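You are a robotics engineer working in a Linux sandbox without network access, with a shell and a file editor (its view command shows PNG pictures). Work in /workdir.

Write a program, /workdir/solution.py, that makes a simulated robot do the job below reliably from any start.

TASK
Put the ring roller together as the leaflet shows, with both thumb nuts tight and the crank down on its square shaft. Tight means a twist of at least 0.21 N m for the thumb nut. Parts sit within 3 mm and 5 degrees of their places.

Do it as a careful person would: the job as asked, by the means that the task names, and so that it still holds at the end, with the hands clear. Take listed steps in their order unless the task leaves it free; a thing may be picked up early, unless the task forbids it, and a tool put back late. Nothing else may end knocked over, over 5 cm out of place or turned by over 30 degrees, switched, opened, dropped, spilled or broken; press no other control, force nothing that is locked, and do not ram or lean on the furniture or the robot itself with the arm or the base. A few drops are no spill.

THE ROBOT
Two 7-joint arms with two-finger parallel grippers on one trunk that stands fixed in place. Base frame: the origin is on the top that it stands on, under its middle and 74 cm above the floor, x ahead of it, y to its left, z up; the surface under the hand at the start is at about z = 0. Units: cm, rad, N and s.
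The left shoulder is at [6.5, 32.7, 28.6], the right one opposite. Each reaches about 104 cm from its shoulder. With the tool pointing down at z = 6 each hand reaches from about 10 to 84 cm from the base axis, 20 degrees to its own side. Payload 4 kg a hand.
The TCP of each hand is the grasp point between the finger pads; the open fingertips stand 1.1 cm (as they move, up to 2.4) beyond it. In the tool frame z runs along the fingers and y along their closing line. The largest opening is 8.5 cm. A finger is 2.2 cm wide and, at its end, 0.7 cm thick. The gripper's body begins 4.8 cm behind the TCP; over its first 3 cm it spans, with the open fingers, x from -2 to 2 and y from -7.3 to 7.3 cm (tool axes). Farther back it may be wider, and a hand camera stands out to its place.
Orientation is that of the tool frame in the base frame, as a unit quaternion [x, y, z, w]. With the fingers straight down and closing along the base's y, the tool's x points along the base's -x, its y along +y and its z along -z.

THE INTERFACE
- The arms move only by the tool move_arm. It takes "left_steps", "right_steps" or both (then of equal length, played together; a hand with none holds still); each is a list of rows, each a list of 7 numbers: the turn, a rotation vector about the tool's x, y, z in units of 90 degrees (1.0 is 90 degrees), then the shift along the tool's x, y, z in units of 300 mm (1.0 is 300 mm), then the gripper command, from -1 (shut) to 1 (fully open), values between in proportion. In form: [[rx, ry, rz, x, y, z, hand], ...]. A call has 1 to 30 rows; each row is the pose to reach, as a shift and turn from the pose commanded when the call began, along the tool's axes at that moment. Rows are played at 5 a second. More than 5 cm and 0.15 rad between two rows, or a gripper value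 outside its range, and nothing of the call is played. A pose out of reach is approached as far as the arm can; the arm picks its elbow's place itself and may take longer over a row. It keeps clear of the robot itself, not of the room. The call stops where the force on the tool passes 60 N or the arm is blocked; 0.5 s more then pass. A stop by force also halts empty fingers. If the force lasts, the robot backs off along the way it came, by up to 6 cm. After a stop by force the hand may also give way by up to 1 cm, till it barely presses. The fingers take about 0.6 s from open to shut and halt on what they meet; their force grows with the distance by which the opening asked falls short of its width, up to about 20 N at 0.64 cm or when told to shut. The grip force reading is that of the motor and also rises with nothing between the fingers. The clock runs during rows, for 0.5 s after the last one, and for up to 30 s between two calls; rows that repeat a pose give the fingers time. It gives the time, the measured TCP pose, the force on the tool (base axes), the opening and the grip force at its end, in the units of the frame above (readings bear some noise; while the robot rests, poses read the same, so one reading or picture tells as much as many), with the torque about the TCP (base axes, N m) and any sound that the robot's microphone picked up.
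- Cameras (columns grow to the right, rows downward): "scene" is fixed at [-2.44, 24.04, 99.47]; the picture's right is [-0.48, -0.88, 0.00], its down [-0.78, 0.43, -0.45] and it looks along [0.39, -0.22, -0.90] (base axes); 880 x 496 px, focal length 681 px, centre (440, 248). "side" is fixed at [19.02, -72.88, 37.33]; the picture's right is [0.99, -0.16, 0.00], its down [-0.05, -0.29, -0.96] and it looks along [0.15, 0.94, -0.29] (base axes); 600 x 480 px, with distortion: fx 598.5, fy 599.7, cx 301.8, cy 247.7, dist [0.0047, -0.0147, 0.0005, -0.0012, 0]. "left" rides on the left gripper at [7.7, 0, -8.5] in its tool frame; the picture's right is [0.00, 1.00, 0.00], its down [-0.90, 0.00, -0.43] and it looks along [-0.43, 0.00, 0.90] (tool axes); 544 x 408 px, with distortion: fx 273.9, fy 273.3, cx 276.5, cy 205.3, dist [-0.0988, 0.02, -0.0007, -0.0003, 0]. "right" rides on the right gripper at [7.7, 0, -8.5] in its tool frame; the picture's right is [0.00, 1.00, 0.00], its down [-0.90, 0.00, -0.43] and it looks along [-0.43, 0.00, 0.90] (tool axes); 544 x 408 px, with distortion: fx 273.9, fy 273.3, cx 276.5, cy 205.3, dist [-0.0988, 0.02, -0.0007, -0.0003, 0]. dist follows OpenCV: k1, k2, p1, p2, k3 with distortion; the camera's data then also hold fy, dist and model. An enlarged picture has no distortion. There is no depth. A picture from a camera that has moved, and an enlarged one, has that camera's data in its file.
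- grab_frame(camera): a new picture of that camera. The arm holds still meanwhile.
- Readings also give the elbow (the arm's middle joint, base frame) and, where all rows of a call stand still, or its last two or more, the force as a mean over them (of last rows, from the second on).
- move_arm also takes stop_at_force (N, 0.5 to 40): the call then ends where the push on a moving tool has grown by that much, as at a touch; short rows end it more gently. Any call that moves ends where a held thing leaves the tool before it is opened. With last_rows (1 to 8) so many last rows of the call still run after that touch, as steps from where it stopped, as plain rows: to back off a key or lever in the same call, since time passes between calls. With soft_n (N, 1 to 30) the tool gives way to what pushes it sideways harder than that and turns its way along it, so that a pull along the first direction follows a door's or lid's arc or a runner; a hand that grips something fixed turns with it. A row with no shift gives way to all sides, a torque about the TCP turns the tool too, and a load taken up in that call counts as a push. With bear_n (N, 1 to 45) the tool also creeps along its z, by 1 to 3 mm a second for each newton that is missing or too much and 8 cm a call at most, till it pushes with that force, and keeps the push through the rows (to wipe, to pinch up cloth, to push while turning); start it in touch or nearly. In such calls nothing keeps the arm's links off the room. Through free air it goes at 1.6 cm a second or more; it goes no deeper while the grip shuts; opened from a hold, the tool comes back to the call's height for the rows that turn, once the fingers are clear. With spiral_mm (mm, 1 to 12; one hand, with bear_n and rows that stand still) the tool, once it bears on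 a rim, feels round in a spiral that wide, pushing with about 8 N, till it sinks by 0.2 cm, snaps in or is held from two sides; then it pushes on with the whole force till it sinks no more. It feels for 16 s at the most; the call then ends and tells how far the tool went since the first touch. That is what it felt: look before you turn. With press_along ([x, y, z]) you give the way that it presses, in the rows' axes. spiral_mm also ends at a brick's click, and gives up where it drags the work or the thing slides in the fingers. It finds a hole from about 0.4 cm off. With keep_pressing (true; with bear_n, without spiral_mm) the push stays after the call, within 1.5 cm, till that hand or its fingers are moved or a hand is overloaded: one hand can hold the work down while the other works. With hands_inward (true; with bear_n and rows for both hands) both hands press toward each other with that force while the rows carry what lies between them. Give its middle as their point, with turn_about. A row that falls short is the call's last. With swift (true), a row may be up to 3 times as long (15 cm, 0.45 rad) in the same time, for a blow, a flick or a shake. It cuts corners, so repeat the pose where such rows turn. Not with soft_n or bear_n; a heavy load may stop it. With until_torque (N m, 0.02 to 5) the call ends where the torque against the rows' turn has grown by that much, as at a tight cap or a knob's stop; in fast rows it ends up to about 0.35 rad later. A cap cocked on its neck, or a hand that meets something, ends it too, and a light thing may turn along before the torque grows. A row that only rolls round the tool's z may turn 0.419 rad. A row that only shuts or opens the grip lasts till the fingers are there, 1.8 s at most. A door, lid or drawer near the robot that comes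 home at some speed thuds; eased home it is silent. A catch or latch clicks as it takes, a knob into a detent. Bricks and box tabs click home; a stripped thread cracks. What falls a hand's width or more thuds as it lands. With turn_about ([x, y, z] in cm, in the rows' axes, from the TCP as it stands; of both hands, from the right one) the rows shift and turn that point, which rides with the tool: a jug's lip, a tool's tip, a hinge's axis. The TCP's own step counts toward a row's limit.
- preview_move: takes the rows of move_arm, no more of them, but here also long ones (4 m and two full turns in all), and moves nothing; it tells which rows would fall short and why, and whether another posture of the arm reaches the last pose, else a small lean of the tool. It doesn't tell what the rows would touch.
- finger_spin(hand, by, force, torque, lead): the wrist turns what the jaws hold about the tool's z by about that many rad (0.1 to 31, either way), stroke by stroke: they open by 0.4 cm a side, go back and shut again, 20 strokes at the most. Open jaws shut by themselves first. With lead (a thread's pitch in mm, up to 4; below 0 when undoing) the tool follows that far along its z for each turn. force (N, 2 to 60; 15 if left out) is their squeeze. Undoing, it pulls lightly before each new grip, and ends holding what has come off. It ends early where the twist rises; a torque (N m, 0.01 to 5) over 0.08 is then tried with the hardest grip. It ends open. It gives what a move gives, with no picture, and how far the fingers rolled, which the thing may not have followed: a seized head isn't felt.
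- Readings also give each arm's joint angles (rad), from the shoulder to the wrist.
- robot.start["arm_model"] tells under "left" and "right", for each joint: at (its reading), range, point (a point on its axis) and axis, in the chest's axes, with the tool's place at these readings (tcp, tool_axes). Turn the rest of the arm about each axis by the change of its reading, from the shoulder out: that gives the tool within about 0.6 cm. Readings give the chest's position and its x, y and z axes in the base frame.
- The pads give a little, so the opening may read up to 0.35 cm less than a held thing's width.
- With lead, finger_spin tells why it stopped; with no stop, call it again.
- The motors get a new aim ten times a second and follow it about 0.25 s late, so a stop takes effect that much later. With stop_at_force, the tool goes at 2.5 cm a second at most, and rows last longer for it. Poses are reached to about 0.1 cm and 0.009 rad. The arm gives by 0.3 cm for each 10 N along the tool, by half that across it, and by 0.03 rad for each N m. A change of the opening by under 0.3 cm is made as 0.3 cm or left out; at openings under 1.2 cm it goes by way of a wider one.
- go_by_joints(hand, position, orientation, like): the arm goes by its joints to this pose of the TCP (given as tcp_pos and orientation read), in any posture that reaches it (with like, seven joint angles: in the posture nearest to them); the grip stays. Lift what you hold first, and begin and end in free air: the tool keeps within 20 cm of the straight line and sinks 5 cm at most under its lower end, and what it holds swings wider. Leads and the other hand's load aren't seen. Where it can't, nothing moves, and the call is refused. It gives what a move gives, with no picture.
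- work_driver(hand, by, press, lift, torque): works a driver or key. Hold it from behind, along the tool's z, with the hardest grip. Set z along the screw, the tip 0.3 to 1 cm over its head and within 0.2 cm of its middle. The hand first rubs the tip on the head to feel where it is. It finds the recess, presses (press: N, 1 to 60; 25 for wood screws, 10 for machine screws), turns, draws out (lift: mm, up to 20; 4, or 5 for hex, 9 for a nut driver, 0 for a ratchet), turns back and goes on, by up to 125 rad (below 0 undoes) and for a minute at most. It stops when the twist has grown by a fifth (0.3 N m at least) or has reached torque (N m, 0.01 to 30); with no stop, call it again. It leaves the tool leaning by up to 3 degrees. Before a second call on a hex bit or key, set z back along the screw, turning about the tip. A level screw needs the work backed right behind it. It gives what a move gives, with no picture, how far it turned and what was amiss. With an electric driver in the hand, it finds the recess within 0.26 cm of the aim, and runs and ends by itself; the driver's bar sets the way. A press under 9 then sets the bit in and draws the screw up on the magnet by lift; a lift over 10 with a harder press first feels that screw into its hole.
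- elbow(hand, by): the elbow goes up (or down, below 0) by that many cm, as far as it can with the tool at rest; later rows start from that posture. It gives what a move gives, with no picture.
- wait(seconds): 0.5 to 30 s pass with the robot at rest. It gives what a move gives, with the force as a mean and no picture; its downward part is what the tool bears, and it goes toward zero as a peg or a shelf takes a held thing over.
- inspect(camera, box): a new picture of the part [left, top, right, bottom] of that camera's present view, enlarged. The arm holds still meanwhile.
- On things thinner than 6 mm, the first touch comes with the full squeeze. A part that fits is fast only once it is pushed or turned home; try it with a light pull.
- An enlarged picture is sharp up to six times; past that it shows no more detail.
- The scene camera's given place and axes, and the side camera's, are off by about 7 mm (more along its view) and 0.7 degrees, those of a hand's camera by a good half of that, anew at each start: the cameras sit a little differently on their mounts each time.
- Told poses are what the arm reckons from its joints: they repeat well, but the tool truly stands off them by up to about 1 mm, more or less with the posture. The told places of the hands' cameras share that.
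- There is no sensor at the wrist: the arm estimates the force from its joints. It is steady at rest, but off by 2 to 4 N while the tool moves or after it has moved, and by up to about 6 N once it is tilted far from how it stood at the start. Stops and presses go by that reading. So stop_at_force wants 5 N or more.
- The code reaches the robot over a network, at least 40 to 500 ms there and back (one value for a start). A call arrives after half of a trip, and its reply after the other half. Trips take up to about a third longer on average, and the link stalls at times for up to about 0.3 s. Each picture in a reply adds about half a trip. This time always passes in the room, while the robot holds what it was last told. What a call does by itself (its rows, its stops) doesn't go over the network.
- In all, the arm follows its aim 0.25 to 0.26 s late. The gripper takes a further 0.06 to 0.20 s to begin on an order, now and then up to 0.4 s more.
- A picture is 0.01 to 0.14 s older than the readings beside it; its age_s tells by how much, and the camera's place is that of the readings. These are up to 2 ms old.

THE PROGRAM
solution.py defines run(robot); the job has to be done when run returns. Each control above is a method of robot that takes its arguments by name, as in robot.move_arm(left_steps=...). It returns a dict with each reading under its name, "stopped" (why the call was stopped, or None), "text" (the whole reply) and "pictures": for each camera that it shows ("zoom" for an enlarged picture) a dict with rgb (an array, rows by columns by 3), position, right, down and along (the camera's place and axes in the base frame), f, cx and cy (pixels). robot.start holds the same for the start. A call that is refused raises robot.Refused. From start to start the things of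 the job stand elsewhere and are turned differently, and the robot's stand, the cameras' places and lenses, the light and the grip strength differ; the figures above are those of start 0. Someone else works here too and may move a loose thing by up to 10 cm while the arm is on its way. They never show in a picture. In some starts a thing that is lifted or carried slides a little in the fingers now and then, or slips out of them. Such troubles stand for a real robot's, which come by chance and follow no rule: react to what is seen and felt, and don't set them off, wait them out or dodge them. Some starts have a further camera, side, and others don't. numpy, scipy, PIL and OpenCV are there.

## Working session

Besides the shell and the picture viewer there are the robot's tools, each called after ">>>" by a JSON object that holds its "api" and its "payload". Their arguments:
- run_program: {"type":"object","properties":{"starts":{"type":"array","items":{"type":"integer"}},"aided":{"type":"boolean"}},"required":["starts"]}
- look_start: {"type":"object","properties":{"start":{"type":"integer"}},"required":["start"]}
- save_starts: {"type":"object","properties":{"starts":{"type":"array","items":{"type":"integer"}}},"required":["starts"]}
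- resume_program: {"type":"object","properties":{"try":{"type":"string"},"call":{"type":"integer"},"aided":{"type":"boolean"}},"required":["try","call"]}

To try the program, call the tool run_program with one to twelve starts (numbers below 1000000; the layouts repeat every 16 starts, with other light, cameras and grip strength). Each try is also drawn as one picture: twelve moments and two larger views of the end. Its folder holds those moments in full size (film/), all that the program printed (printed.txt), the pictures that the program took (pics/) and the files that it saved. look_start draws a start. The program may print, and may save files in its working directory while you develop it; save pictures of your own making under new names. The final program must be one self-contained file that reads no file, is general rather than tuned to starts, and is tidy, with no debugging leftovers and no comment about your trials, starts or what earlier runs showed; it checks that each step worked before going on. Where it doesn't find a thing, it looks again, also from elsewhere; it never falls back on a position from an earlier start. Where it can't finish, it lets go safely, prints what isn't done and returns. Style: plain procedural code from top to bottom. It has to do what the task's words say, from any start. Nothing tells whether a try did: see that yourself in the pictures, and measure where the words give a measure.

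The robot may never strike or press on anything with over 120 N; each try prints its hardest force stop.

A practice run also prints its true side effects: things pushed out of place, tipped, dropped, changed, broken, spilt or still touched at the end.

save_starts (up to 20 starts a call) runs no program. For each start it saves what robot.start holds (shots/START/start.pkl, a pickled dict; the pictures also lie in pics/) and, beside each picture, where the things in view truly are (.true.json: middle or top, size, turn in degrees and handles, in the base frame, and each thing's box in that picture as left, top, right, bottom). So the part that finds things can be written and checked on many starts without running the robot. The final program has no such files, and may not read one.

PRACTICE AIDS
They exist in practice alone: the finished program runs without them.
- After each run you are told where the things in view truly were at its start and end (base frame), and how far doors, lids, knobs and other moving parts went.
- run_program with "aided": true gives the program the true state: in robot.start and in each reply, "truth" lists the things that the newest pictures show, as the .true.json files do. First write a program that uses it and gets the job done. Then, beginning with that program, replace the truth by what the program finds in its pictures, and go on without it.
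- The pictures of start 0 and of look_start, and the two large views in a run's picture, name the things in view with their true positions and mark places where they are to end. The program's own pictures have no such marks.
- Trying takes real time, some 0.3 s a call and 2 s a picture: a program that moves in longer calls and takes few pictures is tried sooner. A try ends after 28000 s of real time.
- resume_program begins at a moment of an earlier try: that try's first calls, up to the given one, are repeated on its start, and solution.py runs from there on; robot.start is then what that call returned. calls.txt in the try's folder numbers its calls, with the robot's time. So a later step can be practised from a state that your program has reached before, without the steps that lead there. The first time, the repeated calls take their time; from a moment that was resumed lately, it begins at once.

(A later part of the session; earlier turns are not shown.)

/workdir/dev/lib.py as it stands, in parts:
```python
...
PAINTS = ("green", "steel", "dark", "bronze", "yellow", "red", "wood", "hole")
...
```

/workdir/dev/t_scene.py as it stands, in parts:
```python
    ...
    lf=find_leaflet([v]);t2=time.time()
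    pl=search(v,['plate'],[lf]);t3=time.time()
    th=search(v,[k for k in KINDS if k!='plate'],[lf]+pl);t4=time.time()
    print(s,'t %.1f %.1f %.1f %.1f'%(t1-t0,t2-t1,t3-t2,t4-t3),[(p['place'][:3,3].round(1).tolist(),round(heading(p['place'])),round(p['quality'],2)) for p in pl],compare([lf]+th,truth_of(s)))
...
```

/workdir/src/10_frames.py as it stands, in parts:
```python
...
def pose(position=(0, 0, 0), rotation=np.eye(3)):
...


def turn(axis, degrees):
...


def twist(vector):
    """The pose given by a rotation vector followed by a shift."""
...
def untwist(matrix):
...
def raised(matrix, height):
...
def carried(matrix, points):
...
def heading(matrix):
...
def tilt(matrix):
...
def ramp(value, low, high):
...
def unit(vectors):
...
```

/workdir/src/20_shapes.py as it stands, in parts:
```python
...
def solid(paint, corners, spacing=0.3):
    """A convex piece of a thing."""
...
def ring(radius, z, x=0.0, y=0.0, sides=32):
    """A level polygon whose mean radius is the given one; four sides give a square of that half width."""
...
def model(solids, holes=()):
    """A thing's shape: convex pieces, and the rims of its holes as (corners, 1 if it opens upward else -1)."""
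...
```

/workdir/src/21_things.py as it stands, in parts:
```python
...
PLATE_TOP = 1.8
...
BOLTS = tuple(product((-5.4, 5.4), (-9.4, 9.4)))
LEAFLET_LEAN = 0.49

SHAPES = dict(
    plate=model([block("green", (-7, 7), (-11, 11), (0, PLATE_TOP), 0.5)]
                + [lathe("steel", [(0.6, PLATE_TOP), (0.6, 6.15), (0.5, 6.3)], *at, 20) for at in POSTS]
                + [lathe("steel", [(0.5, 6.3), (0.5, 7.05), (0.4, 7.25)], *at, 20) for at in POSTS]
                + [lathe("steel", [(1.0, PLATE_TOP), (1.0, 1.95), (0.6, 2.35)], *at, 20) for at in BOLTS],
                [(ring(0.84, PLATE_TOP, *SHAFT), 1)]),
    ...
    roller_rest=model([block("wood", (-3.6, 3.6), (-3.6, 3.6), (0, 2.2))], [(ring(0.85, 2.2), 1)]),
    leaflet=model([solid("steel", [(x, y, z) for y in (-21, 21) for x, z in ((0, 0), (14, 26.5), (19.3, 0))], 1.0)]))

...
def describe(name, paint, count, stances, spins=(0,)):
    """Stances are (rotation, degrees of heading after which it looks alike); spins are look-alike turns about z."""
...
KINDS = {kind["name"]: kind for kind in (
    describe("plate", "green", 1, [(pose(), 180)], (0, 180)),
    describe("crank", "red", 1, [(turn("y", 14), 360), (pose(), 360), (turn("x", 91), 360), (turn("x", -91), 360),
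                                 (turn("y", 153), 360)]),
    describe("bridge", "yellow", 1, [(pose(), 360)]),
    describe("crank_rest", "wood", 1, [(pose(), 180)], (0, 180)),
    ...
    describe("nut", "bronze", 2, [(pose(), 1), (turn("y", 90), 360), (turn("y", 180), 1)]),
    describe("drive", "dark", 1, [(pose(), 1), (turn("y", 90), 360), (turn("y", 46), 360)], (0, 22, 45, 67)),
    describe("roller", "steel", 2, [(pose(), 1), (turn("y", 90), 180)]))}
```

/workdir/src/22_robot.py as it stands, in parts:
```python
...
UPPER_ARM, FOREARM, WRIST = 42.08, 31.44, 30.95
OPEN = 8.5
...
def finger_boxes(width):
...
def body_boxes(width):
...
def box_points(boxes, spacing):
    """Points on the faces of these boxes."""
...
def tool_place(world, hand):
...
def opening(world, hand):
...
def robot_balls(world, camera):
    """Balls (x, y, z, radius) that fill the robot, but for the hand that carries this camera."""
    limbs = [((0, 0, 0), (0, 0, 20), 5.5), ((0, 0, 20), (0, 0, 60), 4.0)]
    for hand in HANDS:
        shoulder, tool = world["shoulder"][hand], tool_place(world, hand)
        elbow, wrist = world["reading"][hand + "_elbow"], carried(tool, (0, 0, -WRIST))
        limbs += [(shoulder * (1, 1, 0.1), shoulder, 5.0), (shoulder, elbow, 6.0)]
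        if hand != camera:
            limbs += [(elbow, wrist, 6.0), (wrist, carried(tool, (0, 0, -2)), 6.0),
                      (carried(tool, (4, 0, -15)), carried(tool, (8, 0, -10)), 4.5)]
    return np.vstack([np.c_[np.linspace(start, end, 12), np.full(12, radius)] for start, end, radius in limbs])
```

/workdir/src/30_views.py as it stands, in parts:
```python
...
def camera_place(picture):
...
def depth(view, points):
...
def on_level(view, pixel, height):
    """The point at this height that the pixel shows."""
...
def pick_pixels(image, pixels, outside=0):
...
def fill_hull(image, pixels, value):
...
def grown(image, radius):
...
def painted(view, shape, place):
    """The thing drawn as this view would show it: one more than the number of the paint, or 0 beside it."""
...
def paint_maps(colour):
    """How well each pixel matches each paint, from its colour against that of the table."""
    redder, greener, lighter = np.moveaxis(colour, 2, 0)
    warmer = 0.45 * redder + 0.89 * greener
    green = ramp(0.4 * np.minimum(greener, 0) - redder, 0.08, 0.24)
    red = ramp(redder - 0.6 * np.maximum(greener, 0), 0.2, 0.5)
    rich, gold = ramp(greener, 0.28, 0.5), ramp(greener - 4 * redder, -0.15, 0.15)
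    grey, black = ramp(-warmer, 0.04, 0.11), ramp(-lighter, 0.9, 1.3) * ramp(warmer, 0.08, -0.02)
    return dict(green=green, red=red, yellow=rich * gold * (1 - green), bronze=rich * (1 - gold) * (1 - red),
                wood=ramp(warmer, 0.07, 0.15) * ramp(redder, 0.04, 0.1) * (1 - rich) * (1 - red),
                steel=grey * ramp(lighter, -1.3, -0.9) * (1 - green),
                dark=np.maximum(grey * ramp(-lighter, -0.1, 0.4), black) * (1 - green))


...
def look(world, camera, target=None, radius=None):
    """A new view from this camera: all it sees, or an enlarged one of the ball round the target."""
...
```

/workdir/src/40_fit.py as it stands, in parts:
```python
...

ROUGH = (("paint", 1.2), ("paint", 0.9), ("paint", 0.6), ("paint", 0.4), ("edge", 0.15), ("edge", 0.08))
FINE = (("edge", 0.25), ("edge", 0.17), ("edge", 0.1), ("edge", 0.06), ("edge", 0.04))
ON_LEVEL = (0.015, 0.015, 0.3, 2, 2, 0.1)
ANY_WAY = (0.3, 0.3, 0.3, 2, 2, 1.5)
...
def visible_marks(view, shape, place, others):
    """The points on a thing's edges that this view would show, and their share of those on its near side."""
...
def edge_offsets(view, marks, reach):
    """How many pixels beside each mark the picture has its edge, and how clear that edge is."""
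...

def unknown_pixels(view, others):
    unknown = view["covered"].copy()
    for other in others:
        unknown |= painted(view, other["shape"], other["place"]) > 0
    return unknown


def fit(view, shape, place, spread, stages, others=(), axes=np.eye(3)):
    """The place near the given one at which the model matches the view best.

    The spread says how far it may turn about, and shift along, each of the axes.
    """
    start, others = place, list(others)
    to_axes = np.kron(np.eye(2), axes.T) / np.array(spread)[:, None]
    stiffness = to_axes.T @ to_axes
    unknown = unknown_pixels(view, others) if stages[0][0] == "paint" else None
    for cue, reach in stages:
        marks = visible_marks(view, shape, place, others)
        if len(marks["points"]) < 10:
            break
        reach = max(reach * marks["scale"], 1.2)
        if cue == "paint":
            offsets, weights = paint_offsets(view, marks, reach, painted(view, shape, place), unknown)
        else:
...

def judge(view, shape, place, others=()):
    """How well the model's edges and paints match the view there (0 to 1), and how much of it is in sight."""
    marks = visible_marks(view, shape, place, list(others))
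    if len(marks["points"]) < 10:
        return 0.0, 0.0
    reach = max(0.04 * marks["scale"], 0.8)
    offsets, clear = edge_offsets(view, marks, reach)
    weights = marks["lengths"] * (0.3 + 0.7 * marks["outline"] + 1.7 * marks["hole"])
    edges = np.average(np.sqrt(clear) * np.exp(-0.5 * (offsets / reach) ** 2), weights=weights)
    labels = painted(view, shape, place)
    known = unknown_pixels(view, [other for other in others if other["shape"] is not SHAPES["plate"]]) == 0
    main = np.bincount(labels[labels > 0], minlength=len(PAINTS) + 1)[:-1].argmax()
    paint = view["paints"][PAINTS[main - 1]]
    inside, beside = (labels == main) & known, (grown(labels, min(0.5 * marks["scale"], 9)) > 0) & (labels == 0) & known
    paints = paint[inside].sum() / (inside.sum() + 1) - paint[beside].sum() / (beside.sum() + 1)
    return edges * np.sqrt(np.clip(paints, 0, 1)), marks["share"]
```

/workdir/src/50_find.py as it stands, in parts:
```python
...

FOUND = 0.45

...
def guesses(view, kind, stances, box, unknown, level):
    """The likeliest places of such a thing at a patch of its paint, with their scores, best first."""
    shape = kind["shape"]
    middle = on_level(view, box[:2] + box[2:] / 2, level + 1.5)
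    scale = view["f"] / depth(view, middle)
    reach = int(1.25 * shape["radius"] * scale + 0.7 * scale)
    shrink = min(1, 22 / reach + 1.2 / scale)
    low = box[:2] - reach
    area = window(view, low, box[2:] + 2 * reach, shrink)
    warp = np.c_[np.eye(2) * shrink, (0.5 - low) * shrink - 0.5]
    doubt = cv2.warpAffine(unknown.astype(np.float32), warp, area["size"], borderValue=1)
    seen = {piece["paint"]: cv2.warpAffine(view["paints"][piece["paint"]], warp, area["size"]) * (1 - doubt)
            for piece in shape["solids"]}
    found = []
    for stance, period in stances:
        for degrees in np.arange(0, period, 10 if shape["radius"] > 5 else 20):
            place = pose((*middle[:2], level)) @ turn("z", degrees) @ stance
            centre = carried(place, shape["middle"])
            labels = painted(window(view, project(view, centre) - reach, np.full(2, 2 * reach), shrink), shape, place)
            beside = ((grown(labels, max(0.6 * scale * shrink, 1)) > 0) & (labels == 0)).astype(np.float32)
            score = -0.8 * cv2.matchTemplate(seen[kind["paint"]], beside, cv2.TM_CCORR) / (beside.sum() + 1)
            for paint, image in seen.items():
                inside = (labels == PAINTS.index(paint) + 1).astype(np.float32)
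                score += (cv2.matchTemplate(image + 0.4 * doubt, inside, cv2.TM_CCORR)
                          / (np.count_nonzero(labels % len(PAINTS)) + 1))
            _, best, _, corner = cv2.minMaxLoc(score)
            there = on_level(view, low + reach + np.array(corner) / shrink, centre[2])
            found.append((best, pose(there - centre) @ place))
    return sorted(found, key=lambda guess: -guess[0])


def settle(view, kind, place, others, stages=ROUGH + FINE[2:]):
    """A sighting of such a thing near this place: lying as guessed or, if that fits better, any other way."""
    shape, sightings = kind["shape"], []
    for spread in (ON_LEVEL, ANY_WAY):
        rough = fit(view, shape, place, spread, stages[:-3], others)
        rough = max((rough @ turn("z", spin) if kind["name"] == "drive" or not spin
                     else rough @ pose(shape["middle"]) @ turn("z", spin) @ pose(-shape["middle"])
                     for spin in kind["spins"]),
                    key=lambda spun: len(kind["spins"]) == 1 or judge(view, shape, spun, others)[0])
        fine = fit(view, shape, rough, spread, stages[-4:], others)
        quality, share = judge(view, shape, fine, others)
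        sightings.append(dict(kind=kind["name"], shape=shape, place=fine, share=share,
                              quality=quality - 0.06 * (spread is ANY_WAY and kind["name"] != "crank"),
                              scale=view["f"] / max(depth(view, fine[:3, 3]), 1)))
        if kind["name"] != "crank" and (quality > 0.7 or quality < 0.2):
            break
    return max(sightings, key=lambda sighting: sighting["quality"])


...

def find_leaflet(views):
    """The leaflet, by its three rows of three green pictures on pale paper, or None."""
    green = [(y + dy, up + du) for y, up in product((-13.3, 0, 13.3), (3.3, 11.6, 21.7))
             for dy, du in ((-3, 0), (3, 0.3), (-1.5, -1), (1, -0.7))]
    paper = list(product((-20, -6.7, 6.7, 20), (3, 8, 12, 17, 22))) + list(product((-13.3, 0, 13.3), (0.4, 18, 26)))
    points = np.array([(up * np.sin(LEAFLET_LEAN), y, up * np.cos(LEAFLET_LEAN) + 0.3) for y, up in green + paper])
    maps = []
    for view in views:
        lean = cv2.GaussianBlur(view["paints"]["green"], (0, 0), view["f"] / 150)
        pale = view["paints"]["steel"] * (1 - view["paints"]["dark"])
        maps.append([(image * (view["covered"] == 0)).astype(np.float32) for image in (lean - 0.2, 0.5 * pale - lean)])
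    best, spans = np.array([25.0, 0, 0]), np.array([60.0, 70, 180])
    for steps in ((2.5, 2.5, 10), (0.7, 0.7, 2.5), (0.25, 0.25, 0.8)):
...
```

View /workdir/v/a.png

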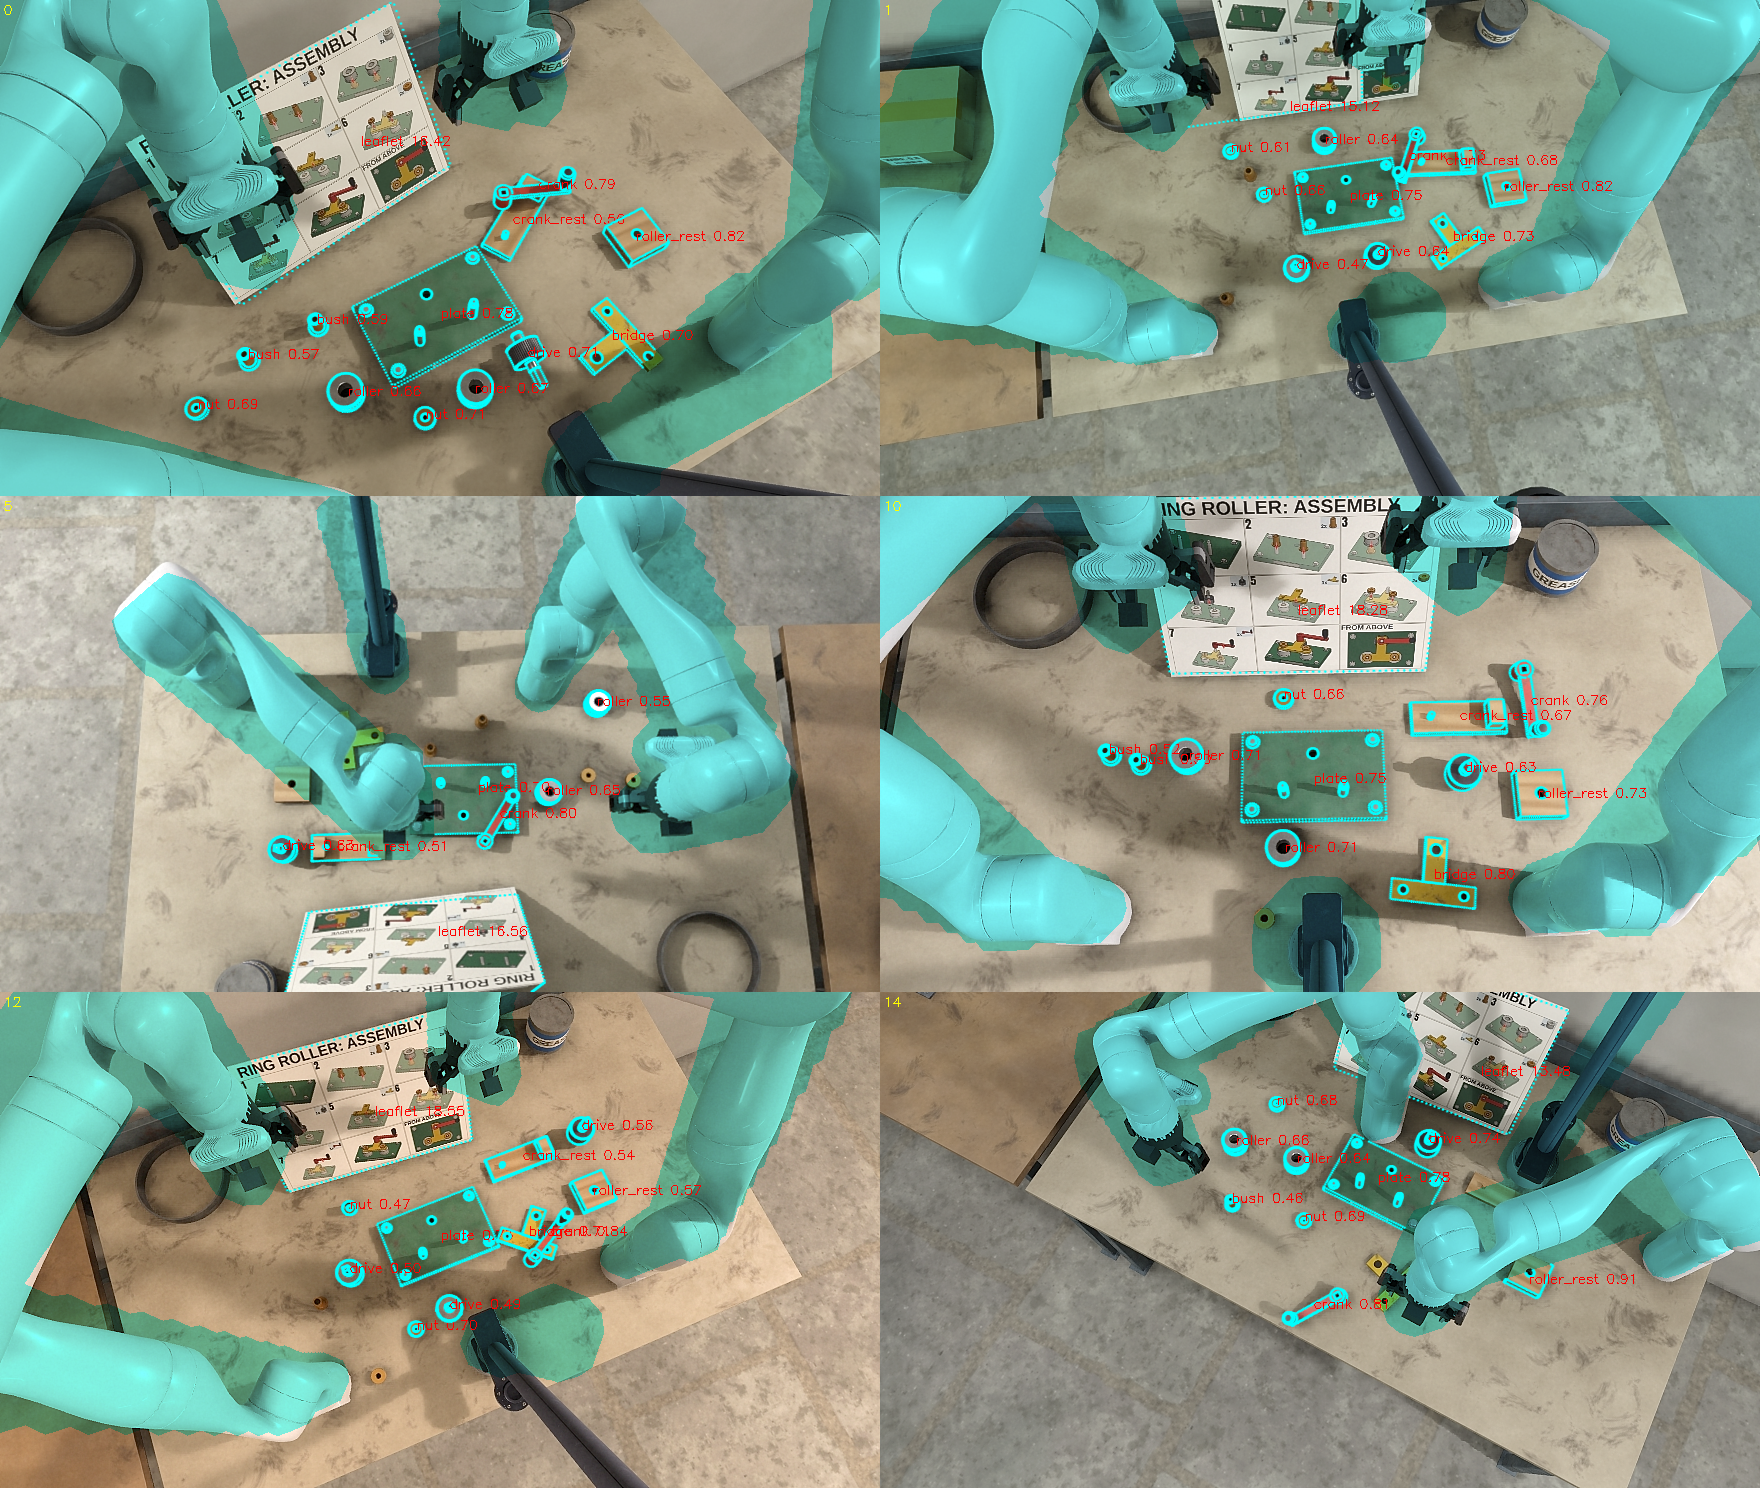

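```bash
cd /workdir; python3 - <<'EOF'
import re
def sub(f,a,b,n=1):
    s=open(f).read(); assert a in s,(f,a); open(f,'w').write(s.replace(a,b) if n==0 else s.replace(a,b,n))
sub('src/21_things.py','''    leaflet=model([solid("steel", [(x, y, z) for y in (-21, 21) for x, z in ((0, 0), (14, 26.5), (19.3, 0))], 1.0)]))''',
'''    leaflet=model([solid("steel", [(x, y, z) for y in (-21.5, 21.5)
                                   for x, z in ((front, 0), (front, 1.9 * front), (front + 2, 1.9 * front + 3.8), (19.3, 0))], 9)
                   for front in range(0, 14, 2)]))''')
sub('src/21_things.py','describe("drive", "dark"','describe("drive", "grey"')
sub('src/21_things.py','describe("roller", "steel"','describe("roller", "grey"')
sub('src/22_robot.py','''    limbs = [((0, 0, 0), (0, 0, 20), 5.5), ((0, 0, 20), (0, 0, 60), 4.0)]''','''    limbs = [((0, 0, 0), (0, 0, 20), 4.5)]''')
sub('src/30_views.py','''    return dict(green=green, red=red, yellow=rich * gold * (1 - green), bronze=rich * (1 - gold) * (1 - red),
                wood=ramp(warmer, 0.07, 0.15) * ramp(redder, 0.04, 0.1) * (1 - rich) * (1 - red),
                steel=grey * ramp(lighter, -1.3, -0.9) * (1 - green),
                dark=np.maximum(grey * ramp(-lighter, -0.1, 0.4), black) * (1 - green))''',
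'''    steel = grey * ramp(lighter, -1.3, -0.9) * (1 - green)
    dark = np.maximum(grey * ramp(-lighter, -0.1, 0.4), black) * (1 - green)
    return dict(green=green, red=red, yellow=rich * gold * (1 - green), bronze=rich * (1 - gold) * (1 - red),
                wood=ramp(warmer, 0.07, 0.15) * ramp(redder, 0.04, 0.1) * (1 - rich) * (1 - red),
                steel=steel, dark=dark, grey=np.maximum(steel, dark))''')
sub('src/40_fit.py','''def unknown_pixels(view, others):''','''def in_line(view, shape, place, others):
    """Those of the others that may overlap the thing in this view."""
    def cone(shape, place):
        ray = carried(place, shape["middle"]) - view["place"][:3, 3]
        return unit(ray), np.arcsin(min((shape["radius"] + 1) / norm(ray), 1))

    ray, half = cone(shape, place)
    cones = [cone(other["shape"], other["place"]) for other in others]
    return [other for other, (its_ray, its_half) in zip(others, cones) if ray @ its_ray > np.cos(half + its_half)]


def unknown_pixels(view, others):''')
sub('src/40_fit.py','start, others = place, list(others)','start, others = place, in_line(view, shape, place, others)')
sub('src/40_fit.py','''    unknown = unknown_pixels(view, others) if stages[0][0] == "paint" else None''','''    unknown = unknown_pixels(view, others, shape) if stages[0][0] == "paint" else None''')
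sub('src/40_fit.py','''def unknown_pixels(view, others):
    unknown = view["covered"].copy()
    for other in others:
        unknown |= painted(view, other["shape"], other["place"]) > 0
    return unknown''','''def unknown_pixels(view, others, shape):
    """Where the robot or another thing could hide this shape or pass for it; the plate's green cannot."""
    unknown = view["covered"].copy()
    for other in others:
        labels = painted(view, other["shape"], other["place"])
        unknown |= labels > (other["shape"] is SHAPES["plate"] and shape is not SHAPES["plate"])
    return unknown''')
s=open('src/40_fit.py').read()
i=s.index('def judge(')
s=s[:i]+'''def paint_match(view, shape, place, others):
    """How much more of the thing's main paint there is inside its outline than just outside."""
    labels = painted(view, shape, place)
    left, top, width, height = cv2.boundingRect(labels)
    if not width:
        return 0.0
    area = np.s_[max(top - 9, 0):top + height + 9, max(left - 9, 0):left + width + 9]
    labels, known = labels[area], unknown_pixels(view, others, shape)[area] == 0
    main = np.bincount(labels.ravel(), minlength=len(PAINTS) + 1)[1:-1].argmax()
    paint = view["paints"][PAINTS[main]][area]
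    margin = min(0.5 * view["f"] / max(depth(view, place[:3, 3]), 1), 9)
    inside, beside = (labels == main + 1) & known, (grown(labels, margin) > 0) & (labels == 0) & known
    return max(paint[inside].sum() / (inside.sum() + 1) - paint[beside].sum() / (beside.sum() + 1), 0)


def edge_match(view, shape, place, others):
    """How well the model's edges lie on the picture's (0 to 1), and how much of the thing is in sight."""
    marks = visible_marks(view, shape, place, others)
    if len(marks["points"]) < 10:
        return 0.0, 0.0
    reach = max(0.04 * marks["scale"], 0.8)
    offsets, clear = edge_offsets(view, marks, reach)
    weights = marks["lengths"] * (0.3 + 0.7 * marks["outline"] + 1.7 * marks["hole"])
    return np.average(np.sqrt(clear) * np.exp(-0.5 * (offsets / reach) ** 2), weights=weights), marks["share"]


def sighting(view, name, place, others):
    """What is kept about a thing: where it is, how well that matches the view, and how closely it was seen."""
    shape = SHAPES[name]
    others = in_line(view, shape, place, others)
    edges, share = edge_match(view, shape, place, others)
    return dict(kind=name, shape=shape, place=place, share=share, seated=False,
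                quality=edges * paint_match(view, shape, place, others) ** 0.3,
                scale=view["f"] / max(depth(view, place[:3, 3]), 1))


def measure(view, name, place, spread, stages, others, axes=np.eye(3)):
    """A sighting of the thing near this place, in whichever of its look-alike turns fits best."""
    shape, spins = SHAPES[name], KINDS[name]["spins"]
    others = in_line(view, shape, place, others)
    if len(spins) > 1:
        rough = fit(view, shape, place, spread, stages[:-2], others, axes)
        place = max((rough @ turn("z", spin) for spin in spins), key=lambda spun: edge_match(view, shape, spun, others)[0])
        stages = stages[-4:]
    return sighting(view, name, fit(view, shape, place, spread, stages, others, axes), others)


'''
s=s.replace('''ROUGH = (("paint", 1.2), ("paint", 0.9), ("paint", 0.6), ("paint", 0.4), ("edge", 0.15), ("edge", 0.08))
FINE = (("edge", 0.25), ("edge", 0.17), ("edge", 0.1), ("edge", 0.06), ("edge", 0.04))''','''FINE = (("edge", 0.25), ("edge", 0.17), ("edge", 0.11), ("edge", 0.07), ("edge", 0.04))
ROUGH = (("paint", 1.2), ("paint", 0.9), ("paint", 0.6), ("paint", 0.4)) + FINE[1:]''')
open('src/40_fit.py','w').write(s)
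s=open('src/50_find.py').read()
i=s.index('def settle(');j=s.index('def find_leaflet(')
s=s[:i]+'''def settle(view, name, place, others):
    """A sighting of such a thing near this place: lying as guessed or, if that fits better, any other way."""
    level = measure(view, name, place, ON_LEVEL, ROUGH, others)
    if name != "crank" and (name not in PARTS or not 0.2 < level["quality"] < 0.7):
        return level
    askew = measure(view, name, place, ANY_WAY, ROUGH, others)
    return askew if askew["quality"] > level["quality"] + 0.07 * (name != "crank") else level


def patches(view, paint, others):
    """Boxes (left, top, width, height) round the patches of this paint on the bench that no thing explains."""
    shape = min((kind["shape"] for kind in KINDS.values() if kind["paint"] == paint), key=lambda shape: shape["radius"])
    mask = (view["paints"][paint] > 0.5) & (grown(unknown_pixels(view, others, shape), 3) == 0)
    mask = cv2.morphologyEx(mask.astype(np.uint8), cv2.MORPH_OPEN, np.ones((3, 3), np.uint8))
    found = []
    for stats in cv2.connectedComponentsWithStats(mask)[2][1:]:
        point = on_level(view, stats[:2] + stats[2:4] / 2, 1.5)
        area = stats[4] * (depth(view, point) / view["f"]) ** 2 / shape["radius"] ** 2
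        if 0.2 < area < 7 and -10 < point[0] < 70 and abs(point[1]) < 80:
            found.append((area, stats[:4]))
    return [box for _, box in sorted(found, key=lambda patch: -patch[0])]


def explain(view, paint, box, others):
    """The best sighting of a thing of this paint at a patch, trying the usual stances before the others."""
    kinds = [kind for kind in KINDS.values() if kind["paint"] == paint]
    unknown = unknown_pixels(view, others, kinds[0]["shape"])
    point = on_level(view, box[:2] + box[2:] / 2, 3)
    level = PLATE_TOP * any(other["kind"] == "plate" and (np.abs(carried(inv(other["place"]), point)[:2]) < (7, 11)).all()
                            for other in others)
    best = dict(quality=0)
    for usual in (True, False):
        found = []
        for kind in kinds:
            split = 4 if kind["name"] == "crank" else 1
            stances = kind["stances"][:split] if usual else kind["stances"][split:]
            found += [(score, kind["name"], place) for score, place in guesses(view, kind, stances, box, unknown, level)]
        tried = []
        for score, name, place in sorted(found, key=lambda guess: -guess[0]):
            if score < max(0.3, max(guess[0] for guess in found) - 0.25) or len(tried) == 4 or best["quality"] > 0.8:
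                break
            if all(name != other or norm(untwist(inv(earlier) @ place)[:3]) > 0.6 for other, earlier in tried):
                tried.append((name, place))
                best = max(best, settle(view, name, place, others), key=lambda seen: seen["quality"])
        if best["quality"] > 0.66:
            break
    return best


def search(view, paints, known):
    """Sightings of things at the patches of these paints that no known thing explains."""
    found = []
    for paint in paints:
        tried = []
        while len(tried) < 6:
            boxes = [box for box in patches(view, paint, known + found)
                     if all(np.abs(box - earlier).max() > 4 for earlier in tried)]
            if not boxes:
                break
            tried.append(boxes[0])
            seen = explain(view, paint, boxes[0], known + found)
            if seen["quality"] > FOUND and seen["share"] > 0.4:
                found.append(seen)
    return found


'''+s[j:]
s=s.replace('''    """The likeliest places of such a thing at a patch of its paint, with their scores, best first."""''','''    """The likeliest place of such a thing at a patch of its paint, with a score, for each way it may lie."""''')
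s=s.replace('''    return sorted(found, key=lambda guess: -guess[0])


def settle''','''    return found


def settle''')
s=s.replace('''    seen = {piece["paint"]: cv2.warpAffine(view["paints"][piece["paint"]], warp, area["size"]) * (1 - doubt)
            for piece in shape["solids"]}''','''    paints = {piece["paint"] for piece in shape["solids"]}
    seen = {paint: cv2.warpAffine(view["paints"][paint], warp, area["size"]) * (1 - doubt)
            for paint in paints | {kind["paint"]}}''')
s=s.replace('''            for paint, image in seen.items():''','''            for paint in sorted(paints):''').replace('cv2.matchTemplate(image + 0.4','cv2.matchTemplate(seen[paint] + 0.4')
s=s.replace('FOUND = 0.45','FOUND = 0.5\nSMALL_PAINTS = ("red", "yellow", "wood", "bronze", "grey")')
open('src/50_find.py','w').write(s)
sub('src/21_things.py','LEAFLET_LEAN = 0.49\n','LEAFLET_LEAN = 0.49\nROUND_PARTS = ("bush", "roller", "drive", "nut")\nPARTS = ROUND_PARTS + ("bridge", "crank")\n')
sub('dev/t_scene.py',"['plate']","['green']");sub('dev/t_scene.py',"[k for k in KINDS if k!='plate']","SMALL_PAINTS")
EOF
cat > src/60_motion.py <<'EOF'
# ---------------------------------------------------------------- moving the arms

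DOWN = turn("y", 180)
MAP_CORNER, MAP_CELL, MAP_SIZE = np.array([-40.0, -110.0]), 0.2, (700, 1100)


def joints(world, hand, places):
    """The joint angles that reach these tool places with the elbow up, the third joint at zero left out."""
    places = np.reshape(places, (-1, 4, 4))
    wrist = places[:, :3, 3] - WRIST * places[:, :3, 2] - world["shoulder"][hand]
    span = norm(wrist, axis=1)
    swing = np.arctan2(wrist[:, 1], wrist[:, 0])
    elbow = np.arccos(np.clip((span ** 2 - UPPER_ARM ** 2 - FOREARM ** 2) / (2 * UPPER_ARM * FOREARM), -1, 1))
    lean = np.arccos(wrist[:, 2] / span) - np.arctan2(FOREARM * np.sin(elbow), UPPER_ARM + FOREARM * np.cos(elbow))
    rest = Rotation.from_euler("ZY", np.c_[swing, lean + elbow]).inv().as_matrix() @ places[:, :3, :3] * (-1, -1, 1)
    side = np.where(rest[:, 0, 2] >= 0, 1, -1)
    return np.c_[swing, lean, elbow, np.arctan2(side * rest[:, 1, 2], side * rest[:, 0, 2]),
                 side * np.arccos(np.clip(rest[:, 2, 2], -1, 1)), np.arctan2(side * rest[:, 2, 1], -side * rest[:, 2, 0])]


def tool_axes(angles):
    forearm = Rotation.from_euler("ZY", np.c_[angles[:, 0], angles[:, 1] + angles[:, 2]])
    return (forearm * Rotation.from_euler("ZYZ", angles[:, 3:] + (0, 0, np.pi))).as_matrix()


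def strain(world, hand, places):
    """A cost that grows as the arm nears its joints' limits at these tool places, and is infinite at them."""
    swing, _, elbow, twisted, bend, roll = np.abs(joints(world, hand, places)).T
    nearness = np.c_[ramp(swing, 1.6, 2.4), ramp(elbow, 2.2, 2.48), ramp(-elbow, -0.8, -0.3), ramp(bend, 1.6, 1.98),
                     ramp(roll, 1.7, 2.8)]
    return np.where(nearness.max(1) < 1, 2 * (nearness ** 2).sum(1) + 0.4 * twisted, np.inf)


def height_map(world, things, margins):
    """Maps of how high the things, the robot's feet and the wall stand, each widened by one of the margins."""
    pieces = [carried(thing["place"], piece["corners"]) for thing in things for piece in thing["shape"]["solids"]]
    pieces += [ring(5.0, 33, *shoulder[:2]) for shoulder in world["shoulder"].values()] + [ring(5.0, 33)]
    for thing in things:
        if thing["kind"] == "leaflet":
            square = pose(carried(thing["place"], (25, 0, 0))) @ turn("z", 90 * round(heading(thing["place"]) / 90))
            pieces.append(carried(square, list(product((0, 40), (-150, 150), [50]))))
    heights = np.zeros(MAP_SIZE[::-1], np.float32)
    for corners in sorted(pieces, key=lambda corners: corners[:, 2].max()):
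        fill_hull(heights, (corners[:, :2] - MAP_CORNER) / MAP_CELL, corners[:, 2].max())
    return [grown(heights, margin / MAP_CELL) for margin in margins]


def sunk(heights, place, points):
    """How far the deepest of these points lies under the height map when carried to this place."""
    points = carried(place, points)
    return (pick_pixels(heights, (points[:, :2] - MAP_CORNER) / MAP_CELL) - points[:, 2]).max()


def rows_between(start, path, step):
    """The path as evenly spaced places that are near enough together to be rows."""
    places = [start] + list(path)
    legs = [untwist(inv(a) @ b) for a, b in zip(places, places[1:])]
    times = np.cumsum([0] + [max(norm(leg[:3]) / 0.135, norm(leg[3:]) / step, 1e-6) for leg in legs])
    rows = []
    for time in np.linspace(0, times[-1], int(np.ceil(times[-1])) + 1)[1:]:
        k = min(np.searchsorted(times, time, "right"), len(legs)) - 1
        rows.append(places[k] @ twist(legs[k] * (time - times[k]) / (times[k + 1] - times[k])))
    return rows


def steps(world, hand, places):
    back = inv(tool_place(world, hand))
    return [[*(untwist(back @ place) / np.repeat([np.pi / 2, 30], 3)).tolist(), world["grip"][hand]] for place in places]


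def set_grip(world, hand, width):
    world["grip"][hand] = float(np.clip(2 * width / OPEN - 1, -1, 1))


def move(world, hand, path, step=4.5, **options):
    """Takes the tool along the path; False if it was stopped, fell short or lost what it held."""
    rows = rows_between(tool_place(world, hand), path, step)
    while rows:
        now, rows = rows[:22], rows[22:]
        world["reading"] = world["robot"].move_arm(**{hand + "_steps": steps(world, hand, now)}, **options)
        error = untwist(inv(now[-1]) @ tool_place(world, hand))
        if world["reading"]["stopped"] or norm(error[:3]) > 0.06 or norm(error[3:]) > 0.8:
            return False
    return True


def grip(world, hand, width):
    set_grip(world, hand, width)
    move(world, hand, [tool_place(world, hand)])


def route(world, hand, start, goal, points):
    """A path of tool places that winds the wrist the short way and lifts these tool points over all things."""
    angles = joints(world, hand, [start, goal])
    wrists = np.array([carried(place, (0, 0, -WRIST)) for place in (start, goal)]) - world["shoulder"][hand]
    count = int(max(norm(wrists[1] - wrists[0]), norm(goal[:3, 3] - start[:3, 3]), 12 * np.abs(np.diff(angles, axis=0)).max()) / 1.5) + 2
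    line = np.linspace(*wrists, count)
    line[:, :2] *= np.maximum(min(32, *norm(wrists[:, :2], axis=1)) / norm(line[:, :2], axis=1, keepdims=True), 1)
    path = [pose(wrist + world["shoulder"][hand], axes) @ pose((0, 0, WRIST))
            for wrist, axes in zip(line, tool_axes(np.linspace(*angles, count)))]
    heights, = height_map(world, world["things"], [1.0])
    needed = np.array([np.clip(sunk(heights, place, points) + 2.5, 0, 35) for place in path])
    apart = np.abs(np.subtract.outer(np.arange(count), np.arange(count)))
    lifts = np.maximum((needed - 1.5 * np.maximum(apart - 2, 0)).max(1), 0)
    return [raised(place, lift) for place, lift in zip(path, lifts)] + [goal]


def tool_points(world, hand):
    width = opening(world, hand)
    points = box_points(finger_boxes(width) + body_boxes(width), 1.4)
    held = world["held"]
    if held and held["hand"] == hand:
        return np.vstack([points, carried(inv(held["grasp"]), held["shape"]["marks"][:, :3])])
    return np.vstack([points, points[points[:, 2] > -1] + (0, 0, 2.5)])


def travel(world, hand, goal):
    """Takes the tool over the things to a place in free air, the other arm having made way."""
    other = HANDS[hand == "left"]
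    if world["parked"][other] is False:
        park(world, other)
    world["parked"][hand] = False
    return fly(world, hand, goal)


def fly(world, hand, goal):
    path = route(world, hand, tool_place(world, hand), goal, tool_points(world, hand))
    return move(world, hand, path[:-1]) and move(world, hand, path[-1:]) if path[-2][2, 3] > goal[2, 3] + 0.3 else move(world, hand, path)


def parking_place(world, hand):
    side = np.sign(world["shoulder"][hand][1])
    return pose((world["shoulder"][hand] + (14, 31 * side, 4))) @ turn("z", 180 + 65 * side) @ DOWN


def park(world, hand):
    world["parked"][hand] = fly(world, hand, parking_place(world, hand))


EOF
cat > src/70_survey.py <<'EOF'
# ---------------------------------------------------------------- looking round

def middle_of(thing):
    return carried(thing["place"], thing["shape"]["middle"])


def without(things, *left_out):
    return [thing for thing in things if not any(thing is other for other in left_out)]


def loose(world, name):
    return [thing for thing in world["things"] if thing["kind"] == name and not thing["seated"]]


def notice(world, view, target=None):
    """Brings what is known up to date with a view: measures things anew, forgets those gone, adds new ones."""
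    for thing in [thing for thing in world["things"] if thing["kind"] in KINDS and not thing["seated"]]:
        others = without(world["things"], thing)
        before = sighting(view, thing["kind"], thing["place"], others)
        if before["share"] < 0.5:
            continue
        there = paint_match(view, thing["shape"], thing["place"], in_line(view, thing["shape"], thing["place"], others)) > 0.35
        if thing is not target and there and (before["quality"] > 0.6 or before["scale"] < thing["scale"]):
            continue
        seen = settle(view, thing["kind"], thing["place"], others)
        if seen["quality"] > (0.66 if thing is target else FOUND):
            thing.update(seen)
        elif before["share"] > 0.7 or thing is target:
            world["things"] = others
    world["things"] += search(view, SMALL_PAINTS, world["things"])


def scan(world, camera, paints):
    """Looks at all this camera sees, and then closely at each patch of these paints that nothing explains."""
    whole = look(world, camera)
    world["things"] = [thing for thing in world["things"] if thing["seated"] or thing["kind"] not in PARTS
                       or sighting(whole, thing["kind"], thing["place"], without(world["things"], thing))["share"] < 0.7
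                       or paint_match(whole, thing["shape"], thing["place"], without(world["things"], thing)) > 0.15]
    looked = []
    for paint in paints:
        for _ in range(7):
            if not any(missing(world, name) for name, kind in KINDS.items() if kind["paint"] == paint):
                break
            points = [on_level(whole, box[:2] + box[2:] / 2, 1.5) for box in patches(whole, paint, world["things"])]
            points = [point for point in points if all(norm(point - earlier) > 4 for earlier in looked)]
            if not points:
                break
            looked.append(min(points, key=lambda point: norm(point - world["plate"][:3, 3])))
            world["things"] += search(look(world, camera, looked[-1], 11), SMALL_PAINTS, world["things"])


def missing(world, name):
    sure = [thing for thing in world["things"] if thing["kind"] == name and (thing["seated"] or thing["quality"] > 0.6)]
    return len(sure) < KINDS[name]["count"]


def viewpoints(world, hand, target, distance):
    """Costs and tool places, free of all things, from which the hand's camera looks down on the target."""
    places = []
    for degrees, lean in product(range(0, 360, 15), (0, 20, -20)):
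        tool = turn("z", degrees) @ DOWN @ turn("y", lean)
        camera = tool @ world["mount"][hand]
        places.append(pose(target - carried(camera, (0, -0.15 * distance, distance))) @ tool)
    heights, = height_map(world, world["things"], [3.0])
    points = box_points(finger_boxes(OPEN) + body_boxes(OPEN), 2.5)
    costs = strain(world, hand, places) + np.array([tilt(place @ DOWN) / 15 for place in places])
    return [(cost, place) for cost, place in zip(costs, places) if cost < np.inf and sunk(heights, place, points) < -3]


def effort(world, hand, places):
    """A cost for getting this hand to these places from where the arms are."""
    change = np.abs(joints(world, hand, places) - joints(world, hand, tool_place(world, hand)))
    return 0.2 * change.max(1) + 0.1 * change[:, 0] + 0.5 * world["parked"][hand]


def look_from_above(world, target, distance):
    """Takes the handier camera over the target; returns its hand, or None."""
    options = [(cost + effort(world, hand, place)[0], hand, place)
               for hand in HANDS for cost, place in viewpoints(world, hand, target, distance)]
    if not options:
        return None
    _, hand, place = min(options, key=lambda option: option[0])
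    set_grip(world, hand, OPEN)
    travel(world, hand, place)
    return hand


SEARCH_POINTS = tuple(np.array([x, y, 0.0]) for x, y in ((18, 0), (20, 50), (42, 35), (42, -35), (20, -50), (10, 16), (10, -16),
                                                        (45, 0), (40, 62), (40, -62)))


def survey(world, names):
    """Looks for the things of these kinds, from the mast and then with the hands, until all are known."""
    for point in (None,) + SEARCH_POINTS:
        paints = [paint for paint in SMALL_PAINTS if any(KINDS[name]["paint"] == paint and missing(world, name) for name in names)]
        if not paints:
            return
        if point is None:
            for hand in HANDS:
                if not world["parked"][hand]:
                    park(world, hand)
            scan(world, "scene", SMALL_PAINTS)
        else:
            hand = look_from_above(world, point, 42)
            if hand:
                scan(world, hand, paints)


def find_bench(world):
    """Finds the leaflet and, roughly, the base plate."""
    views = [look(world, "scene")]
    for point in SEARCH_POINTS:
        world["things"] = [find_leaflet(views)]
        plates = search(views[-1], ["green"], world["things"])
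        if plates:
            plate = max(plates, key=lambda plate: plate["quality"])
            world["things"].append(dict(plate, seated=True))
            world["plate"] = pose((*plate["place"][:2, 3], 0)) @ turn("z", heading(plate["place"]))
            return True
        hand = look_from_above(world, point, 48)
        views += [look(world, hand)] if hand else []
    return False


def plate_in(world, view, spread, stages):
    others = [thing for thing in world["things"] if thing["kind"] != "plate"]
    return measure(view, "plate", world["plate"], spread, stages, others)


def calibrate(world):
    """Measures the plate from two sides with each hand, and so its place and how each camera really sits."""
    shots = []
    for hand in sorted(HANDS, key=lambda hand: -norm(world["shoulder"][hand] - world["plate"][:3, 3])):
        options = viewpoints(world, hand, world["plate"][:3, 3], 33)
        pairs = [(first_cost + second_cost + effort(world, hand, first)[0] + 2 * first[:3, 0] @ second[:3, 0], first, second)
                 for (first_cost, first), (second_cost, second) in product(options, options)]
        for place in min(pairs, key=lambda pair: pair[0])[1:] if pairs else ():
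            travel(world, hand, place)
            view = look(world, hand, world["plate"][:3, 3], 13.5)
            plate = plate_in(world, view, (0.02, 0.02, 0.1, 2, 2, 0.6), (("paint", 2.5), ("paint", 2.0)) + ROUGH)
            if plate["quality"] > FOUND:
                shots.append((hand, view["told"], inv(view["place"]) @ plate["place"]))

    def unpack(values):
        return pose((*values[:2], 0)) @ turn("z", values[2]), dict(zip(HANDS, (twist(values[3:9]), twist(values[9:]))))

    def misfit(values):
        plate, errors = unpack(values)
        gaps = [untwist(inv(plate) @ told @ errors[hand] @ seen) / np.repeat([0.002, 0.04], 3) for hand, told, seen in shots]
        return np.concatenate(gaps + [values[3:] / np.tile(np.repeat([0.008, 0.4], 3), 2)])

    if len(shots) < 2:
        return False
    start = np.r_[world["plate"][:2, 3], heading(world["plate"]), np.zeros(12)]
    world["plate"], errors = unpack(least_squares(misfit, start).x)
    world["mount_error"].update(errors)
    for hand in HANDS:
        if not world["parked"][hand]:
            park(world, hand)
    view = look(world, "scene", world["plate"][:3, 3], 15)
    plate = plate_in(world, view, (0.001, 0.001, 0.05, 2, 2, 0.01), (("paint", 2.5), ("paint", 2.0)) + ROUGH)
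    shift = world["plate"] @ inv(plate["place"]) if plate["quality"] > FOUND else pose()
    world["mount_error"]["scene"] = inv(view["told"]) @ shift @ view["told"]
    leaflet, plate = world["things"]
    leaflet["place"], plate["place"] = shift @ leaflet["place"], world["plate"]
    return True


def wake(robot):
    """What is known at the start."""
    start = robot.start
    world = dict(robot=robot, reading=start, things=[], held=None, table_colour={}, parked=dict.fromkeys(HANDS, False),
                 grip=dict.fromkeys(HANDS, 1.0), mount_error={camera: pose() for camera in start["pictures"]})
    chest = pose(start["chest position"], np.transpose(start["chest axes"]))
    world["shoulder"] = {hand: carried(chest, (*start["arm_model"][hand]["point"][0][:2], 0)) for hand in HANDS}
    world["mount"] = {hand: inv(tool_place(world, hand)) @ camera_place(start["pictures"][hand]) for hand in HANDS}
    return world


def clear_view(world):
    """Lifts both hands above all things and swings them out to the sides."""
    for hand in HANDS:
        tool = tool_place(world, hand)
        move(world, hand, [raised(tool, max(33 - tool[2, 3], 0.1))])
        park(world, hand)


EOF
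cat > dev/hook.py <<'EOF'


# ======================= DEV HOOK =======================
import pickle as _pk, time as _tm, sys as _sys, traceback as _tb
np.set_printoptions(suppress=True, linewidth=220, precision=2)
_LOG = []
_W = {}
def dlog(*a):
    line = '[%6.1f] ' % _W.get('clock', 0) + ' '.join(str(x) for x in a)
    _LOG.append(line)
    open('log.txt', 'a').write(line + '\n')
class _Rec:
    def __init__(self, robot):
        self._r = robot; self.start = robot.start; self.Refused = robot.Refused; self.n = 0
        self.f = open('rec.pkl', 'wb'); self._save('start', {}, robot.start)
    def _save(self, name, kw, r):
        r = dict(r)
        if 'pictures' in r:
            r['pictures'] = {c: dict(p, rgb=cv2.imencode('.png', p['rgb'])[1]) for c, p in r['pictures'].items()}
        _pk.dump((name, kw, r), self.f); self.f.flush()
    def __getattr__(self, name):
        def call(**kw):
            try:
                r = getattr(self._r, name)(**kw)
            except self.Refused as e:
                dlog('REFUSED', name, e); self._save(name, kw, dict(refused=str(e))); raise
            self.n += 1
            self._save(name, kw, r)
            _W['clock'] = r.get('clock', _W.get('clock', 0)); _W['truth'] = r.get('truth') or _W.get('truth')
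            extra = [l for l in r['text'].split('\n') if l.strip() and not l.startswith(('left_', 'right_', 'chest', 'clock'))]
            h = 'left' if 'left_steps' in kw or kw.get('hand') == 'left' else 'right'
            if name == 'inspect':
                dlog('#%d' % self.n, 'inspect', kw)
            elif h + '_tcp_pos' in r:
                dlog('#%d' % self.n, name, h, len(kw.get(h + '_steps', [])), {k: v for k, v in kw.items() if 'steps' not in k} or '', 'p', r[h + '_tcp_pos'], 'w', r[h + '_gripper_width'],
                     'F', r[h + '_force'], 'q', np.round(r[h + '_joint angles'], 1), r['stopped'] or '', ' | '.join(extra)[:500])
            else:
                dlog('#%d' % self.n, name, ' | '.join(extra)[:400])
            return r
        return call
def _brief(t):
    return '%s%s t%.0f h%.0f q%.2f s%.2f' % (t['kind'], middle_of(t), tilt(t['place']), heading(t['place']), t['quality'], t.get('share', 0))
def _state(world):
    return {k: v for k, v in world.items() if k != 'robot'}
def _slim(x):
    if isinstance(x, dict): return {k: _slim(v) for k, v in x.items() if k not in ('shape', 'robot', 'pictures')}
    if isinstance(x, list): return [_slim(v) for v in x]
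    return x
def _fat(x):
    if isinstance(x, dict):
        x = {k: _fat(v) for k, v in x.items()}
        if 'kind' in x: x['shape'] = SHAPES[x['kind']]
    if isinstance(x, list): return [_fat(v) for v in x]
    return x
def _trace(name, after=None):
    f = globals()[name]
    def g(*a, **k):
        t0 = _tm.process_time(); r = f(*a, **k)
        dlog('  <' + name + '>', 'cpu %.1f' % (_tm.process_time() - t0), after(r, *a, **k) if after else r)
        return r
    globals()[name] = g
_wake = wake
def wake(robot):
    _W['world'] = _wake(_Rec(robot)); return _W['world']
_trace('search', lambda r, *a: [_brief(t) for t in r])
_trace('measure', lambda r, v, n, p, sp, *a, **k: _brief(r) + ' sp%.2f' % sp[0])
_trace('find_leaflet', lambda r, *a: _brief(r))
_trace('calibrate', lambda r, w: (r, w['plate'][:3, 3], heading(w['plate']), {c: untwist(e) * (57, 57, 57, 1, 1, 1) for c, e in w['mount_error'].items()}))
_trace('survey', lambda r, w, n: [_brief(t) for t in w['things']])
_trace('notice', lambda r, w, *a: '')
EOF
cat > dev/x_survey.py <<'EOF'
def run(robot):
    t0=_tm.time()
    world = wake(robot)
    clear_view(world)
    print(find_bench(world) and calibrate(world), _W['clock'])
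    survey(world, PARTS)
    print(_W['clock'], 'real', _tm.time()-t0)
    _pk.dump(_slim(world), open('world.pkl','wb'))
    for t in world['things']: print(_brief(t))
EOF
dev/build.sh dev dev/x_survey.py; cd dev; python3 t_scene.py 0 1 5 10 12 14
```

```text
0 t 0.1 0.4 0.1 2.6 [([30.9, 6.2, -0.3], 0, np.float64(0.79))] bush:0.3/q0.61 roller:0.6/q0.67 bush:0.5/q0.64 roller:0.3/q0.68 drive:0.7/q0.74 bridge:0.8/q0.72 crank:1.6/q0.81 nut:0.3/q0.72 nut:0.5/q0.75 crank_rest:0.4/q0.53 leaflet:0.5/q16.41 roller_rest:0.9/q0.85 bush:0.5/q0.64
1 t 0.1 0.4 0.1 2.2 [([29.7, -4.1, -0.2], 0, np.float64(0.76))] bush:MISS roller:1.8/q0.66 bush:MISS roller:1.4/q0.74 drive:MISS bridge:1.7/q0.75 crank:2.0/q0.75 nut:1.7/q0.67 nut:1.5/q0.72 leaflet:MISS crank_rest:1.9/q0.70 roller_rest:1.9/q0.85 EXTRA leaflet[52. 10.]q15.12 EXTRA nut[38. 17.]q0.54 EXTRA roller[15. -8.]q0.74
5 t 0.1 0.4 0.2 2.0 [([29.2, 16.4, 0.0], 0, np.float64(0.74))] bush:2.1/q0.51 roller:2.2/q0.60 bush:MISS roller:2.1/q0.74/TILT9vs0 drive:1.8/q0.68 bridge:MISS crank:2.6/q0.81 nut:MISS nut:2.0/q0.56 leaflet:1.2/q16.56 crank_rest:2.0/q0.58 roller_rest:2.1/q0.67 EXTRA nut[13. 21.]q0.51
10 t 0.1 0.4 0.1 1.9 [([25.5, 0.3, -0.3], 0, np.float64(0.76))] bush:1.3/q0.54 roller:1.0/q0.72 bush:1.3/q0.56 roller:1.3/q0.79 drive:1.0/q0.68 bridge:0.9/q0.81 crank:1.4/q0.77 nut:1.3/q0.71 nut:0.9/q0.81 leaflet:0.9/q18.28 crank_rest:1.1/q0.70 roller_rest:1.0/q0.76
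12 t 0.1 0.4 0.1 2.5 [([24.7, 1.1, -0.2], 0, np.float64(0.74))] bush:MISS roller:1.5/q0.67 bush:MISS roller:1.5/q0.79 drive:1.9/q0.63 bridge:1.6/q0.71 crank:2.1/q0.83 nut:1.3/q0.77 nut:MISS leaflet:1.5/q18.55 crank_rest:1.8/q0.53 roller_rest:1.6/q0.62 EXTRA nut[38. 16.]q0.58
14 t 0.1 0.4 0.2 1.5 [([18.4, -25.1, 0.0], 179, np.float64(0.8))] bush:0.8/q0.52 roller:0.9/q0.66 bush:MISS roller:1.0/q0.68 drive:1.1/q0.79 bridge:MISS crank:0.6/q0.83 nut:1.1/q0.75 nut:0.8/q0.74 roller_rest:1.0/q0.93 crank_rest:MISS EXTRA leaflet[ -4. -27.]q13.48
```

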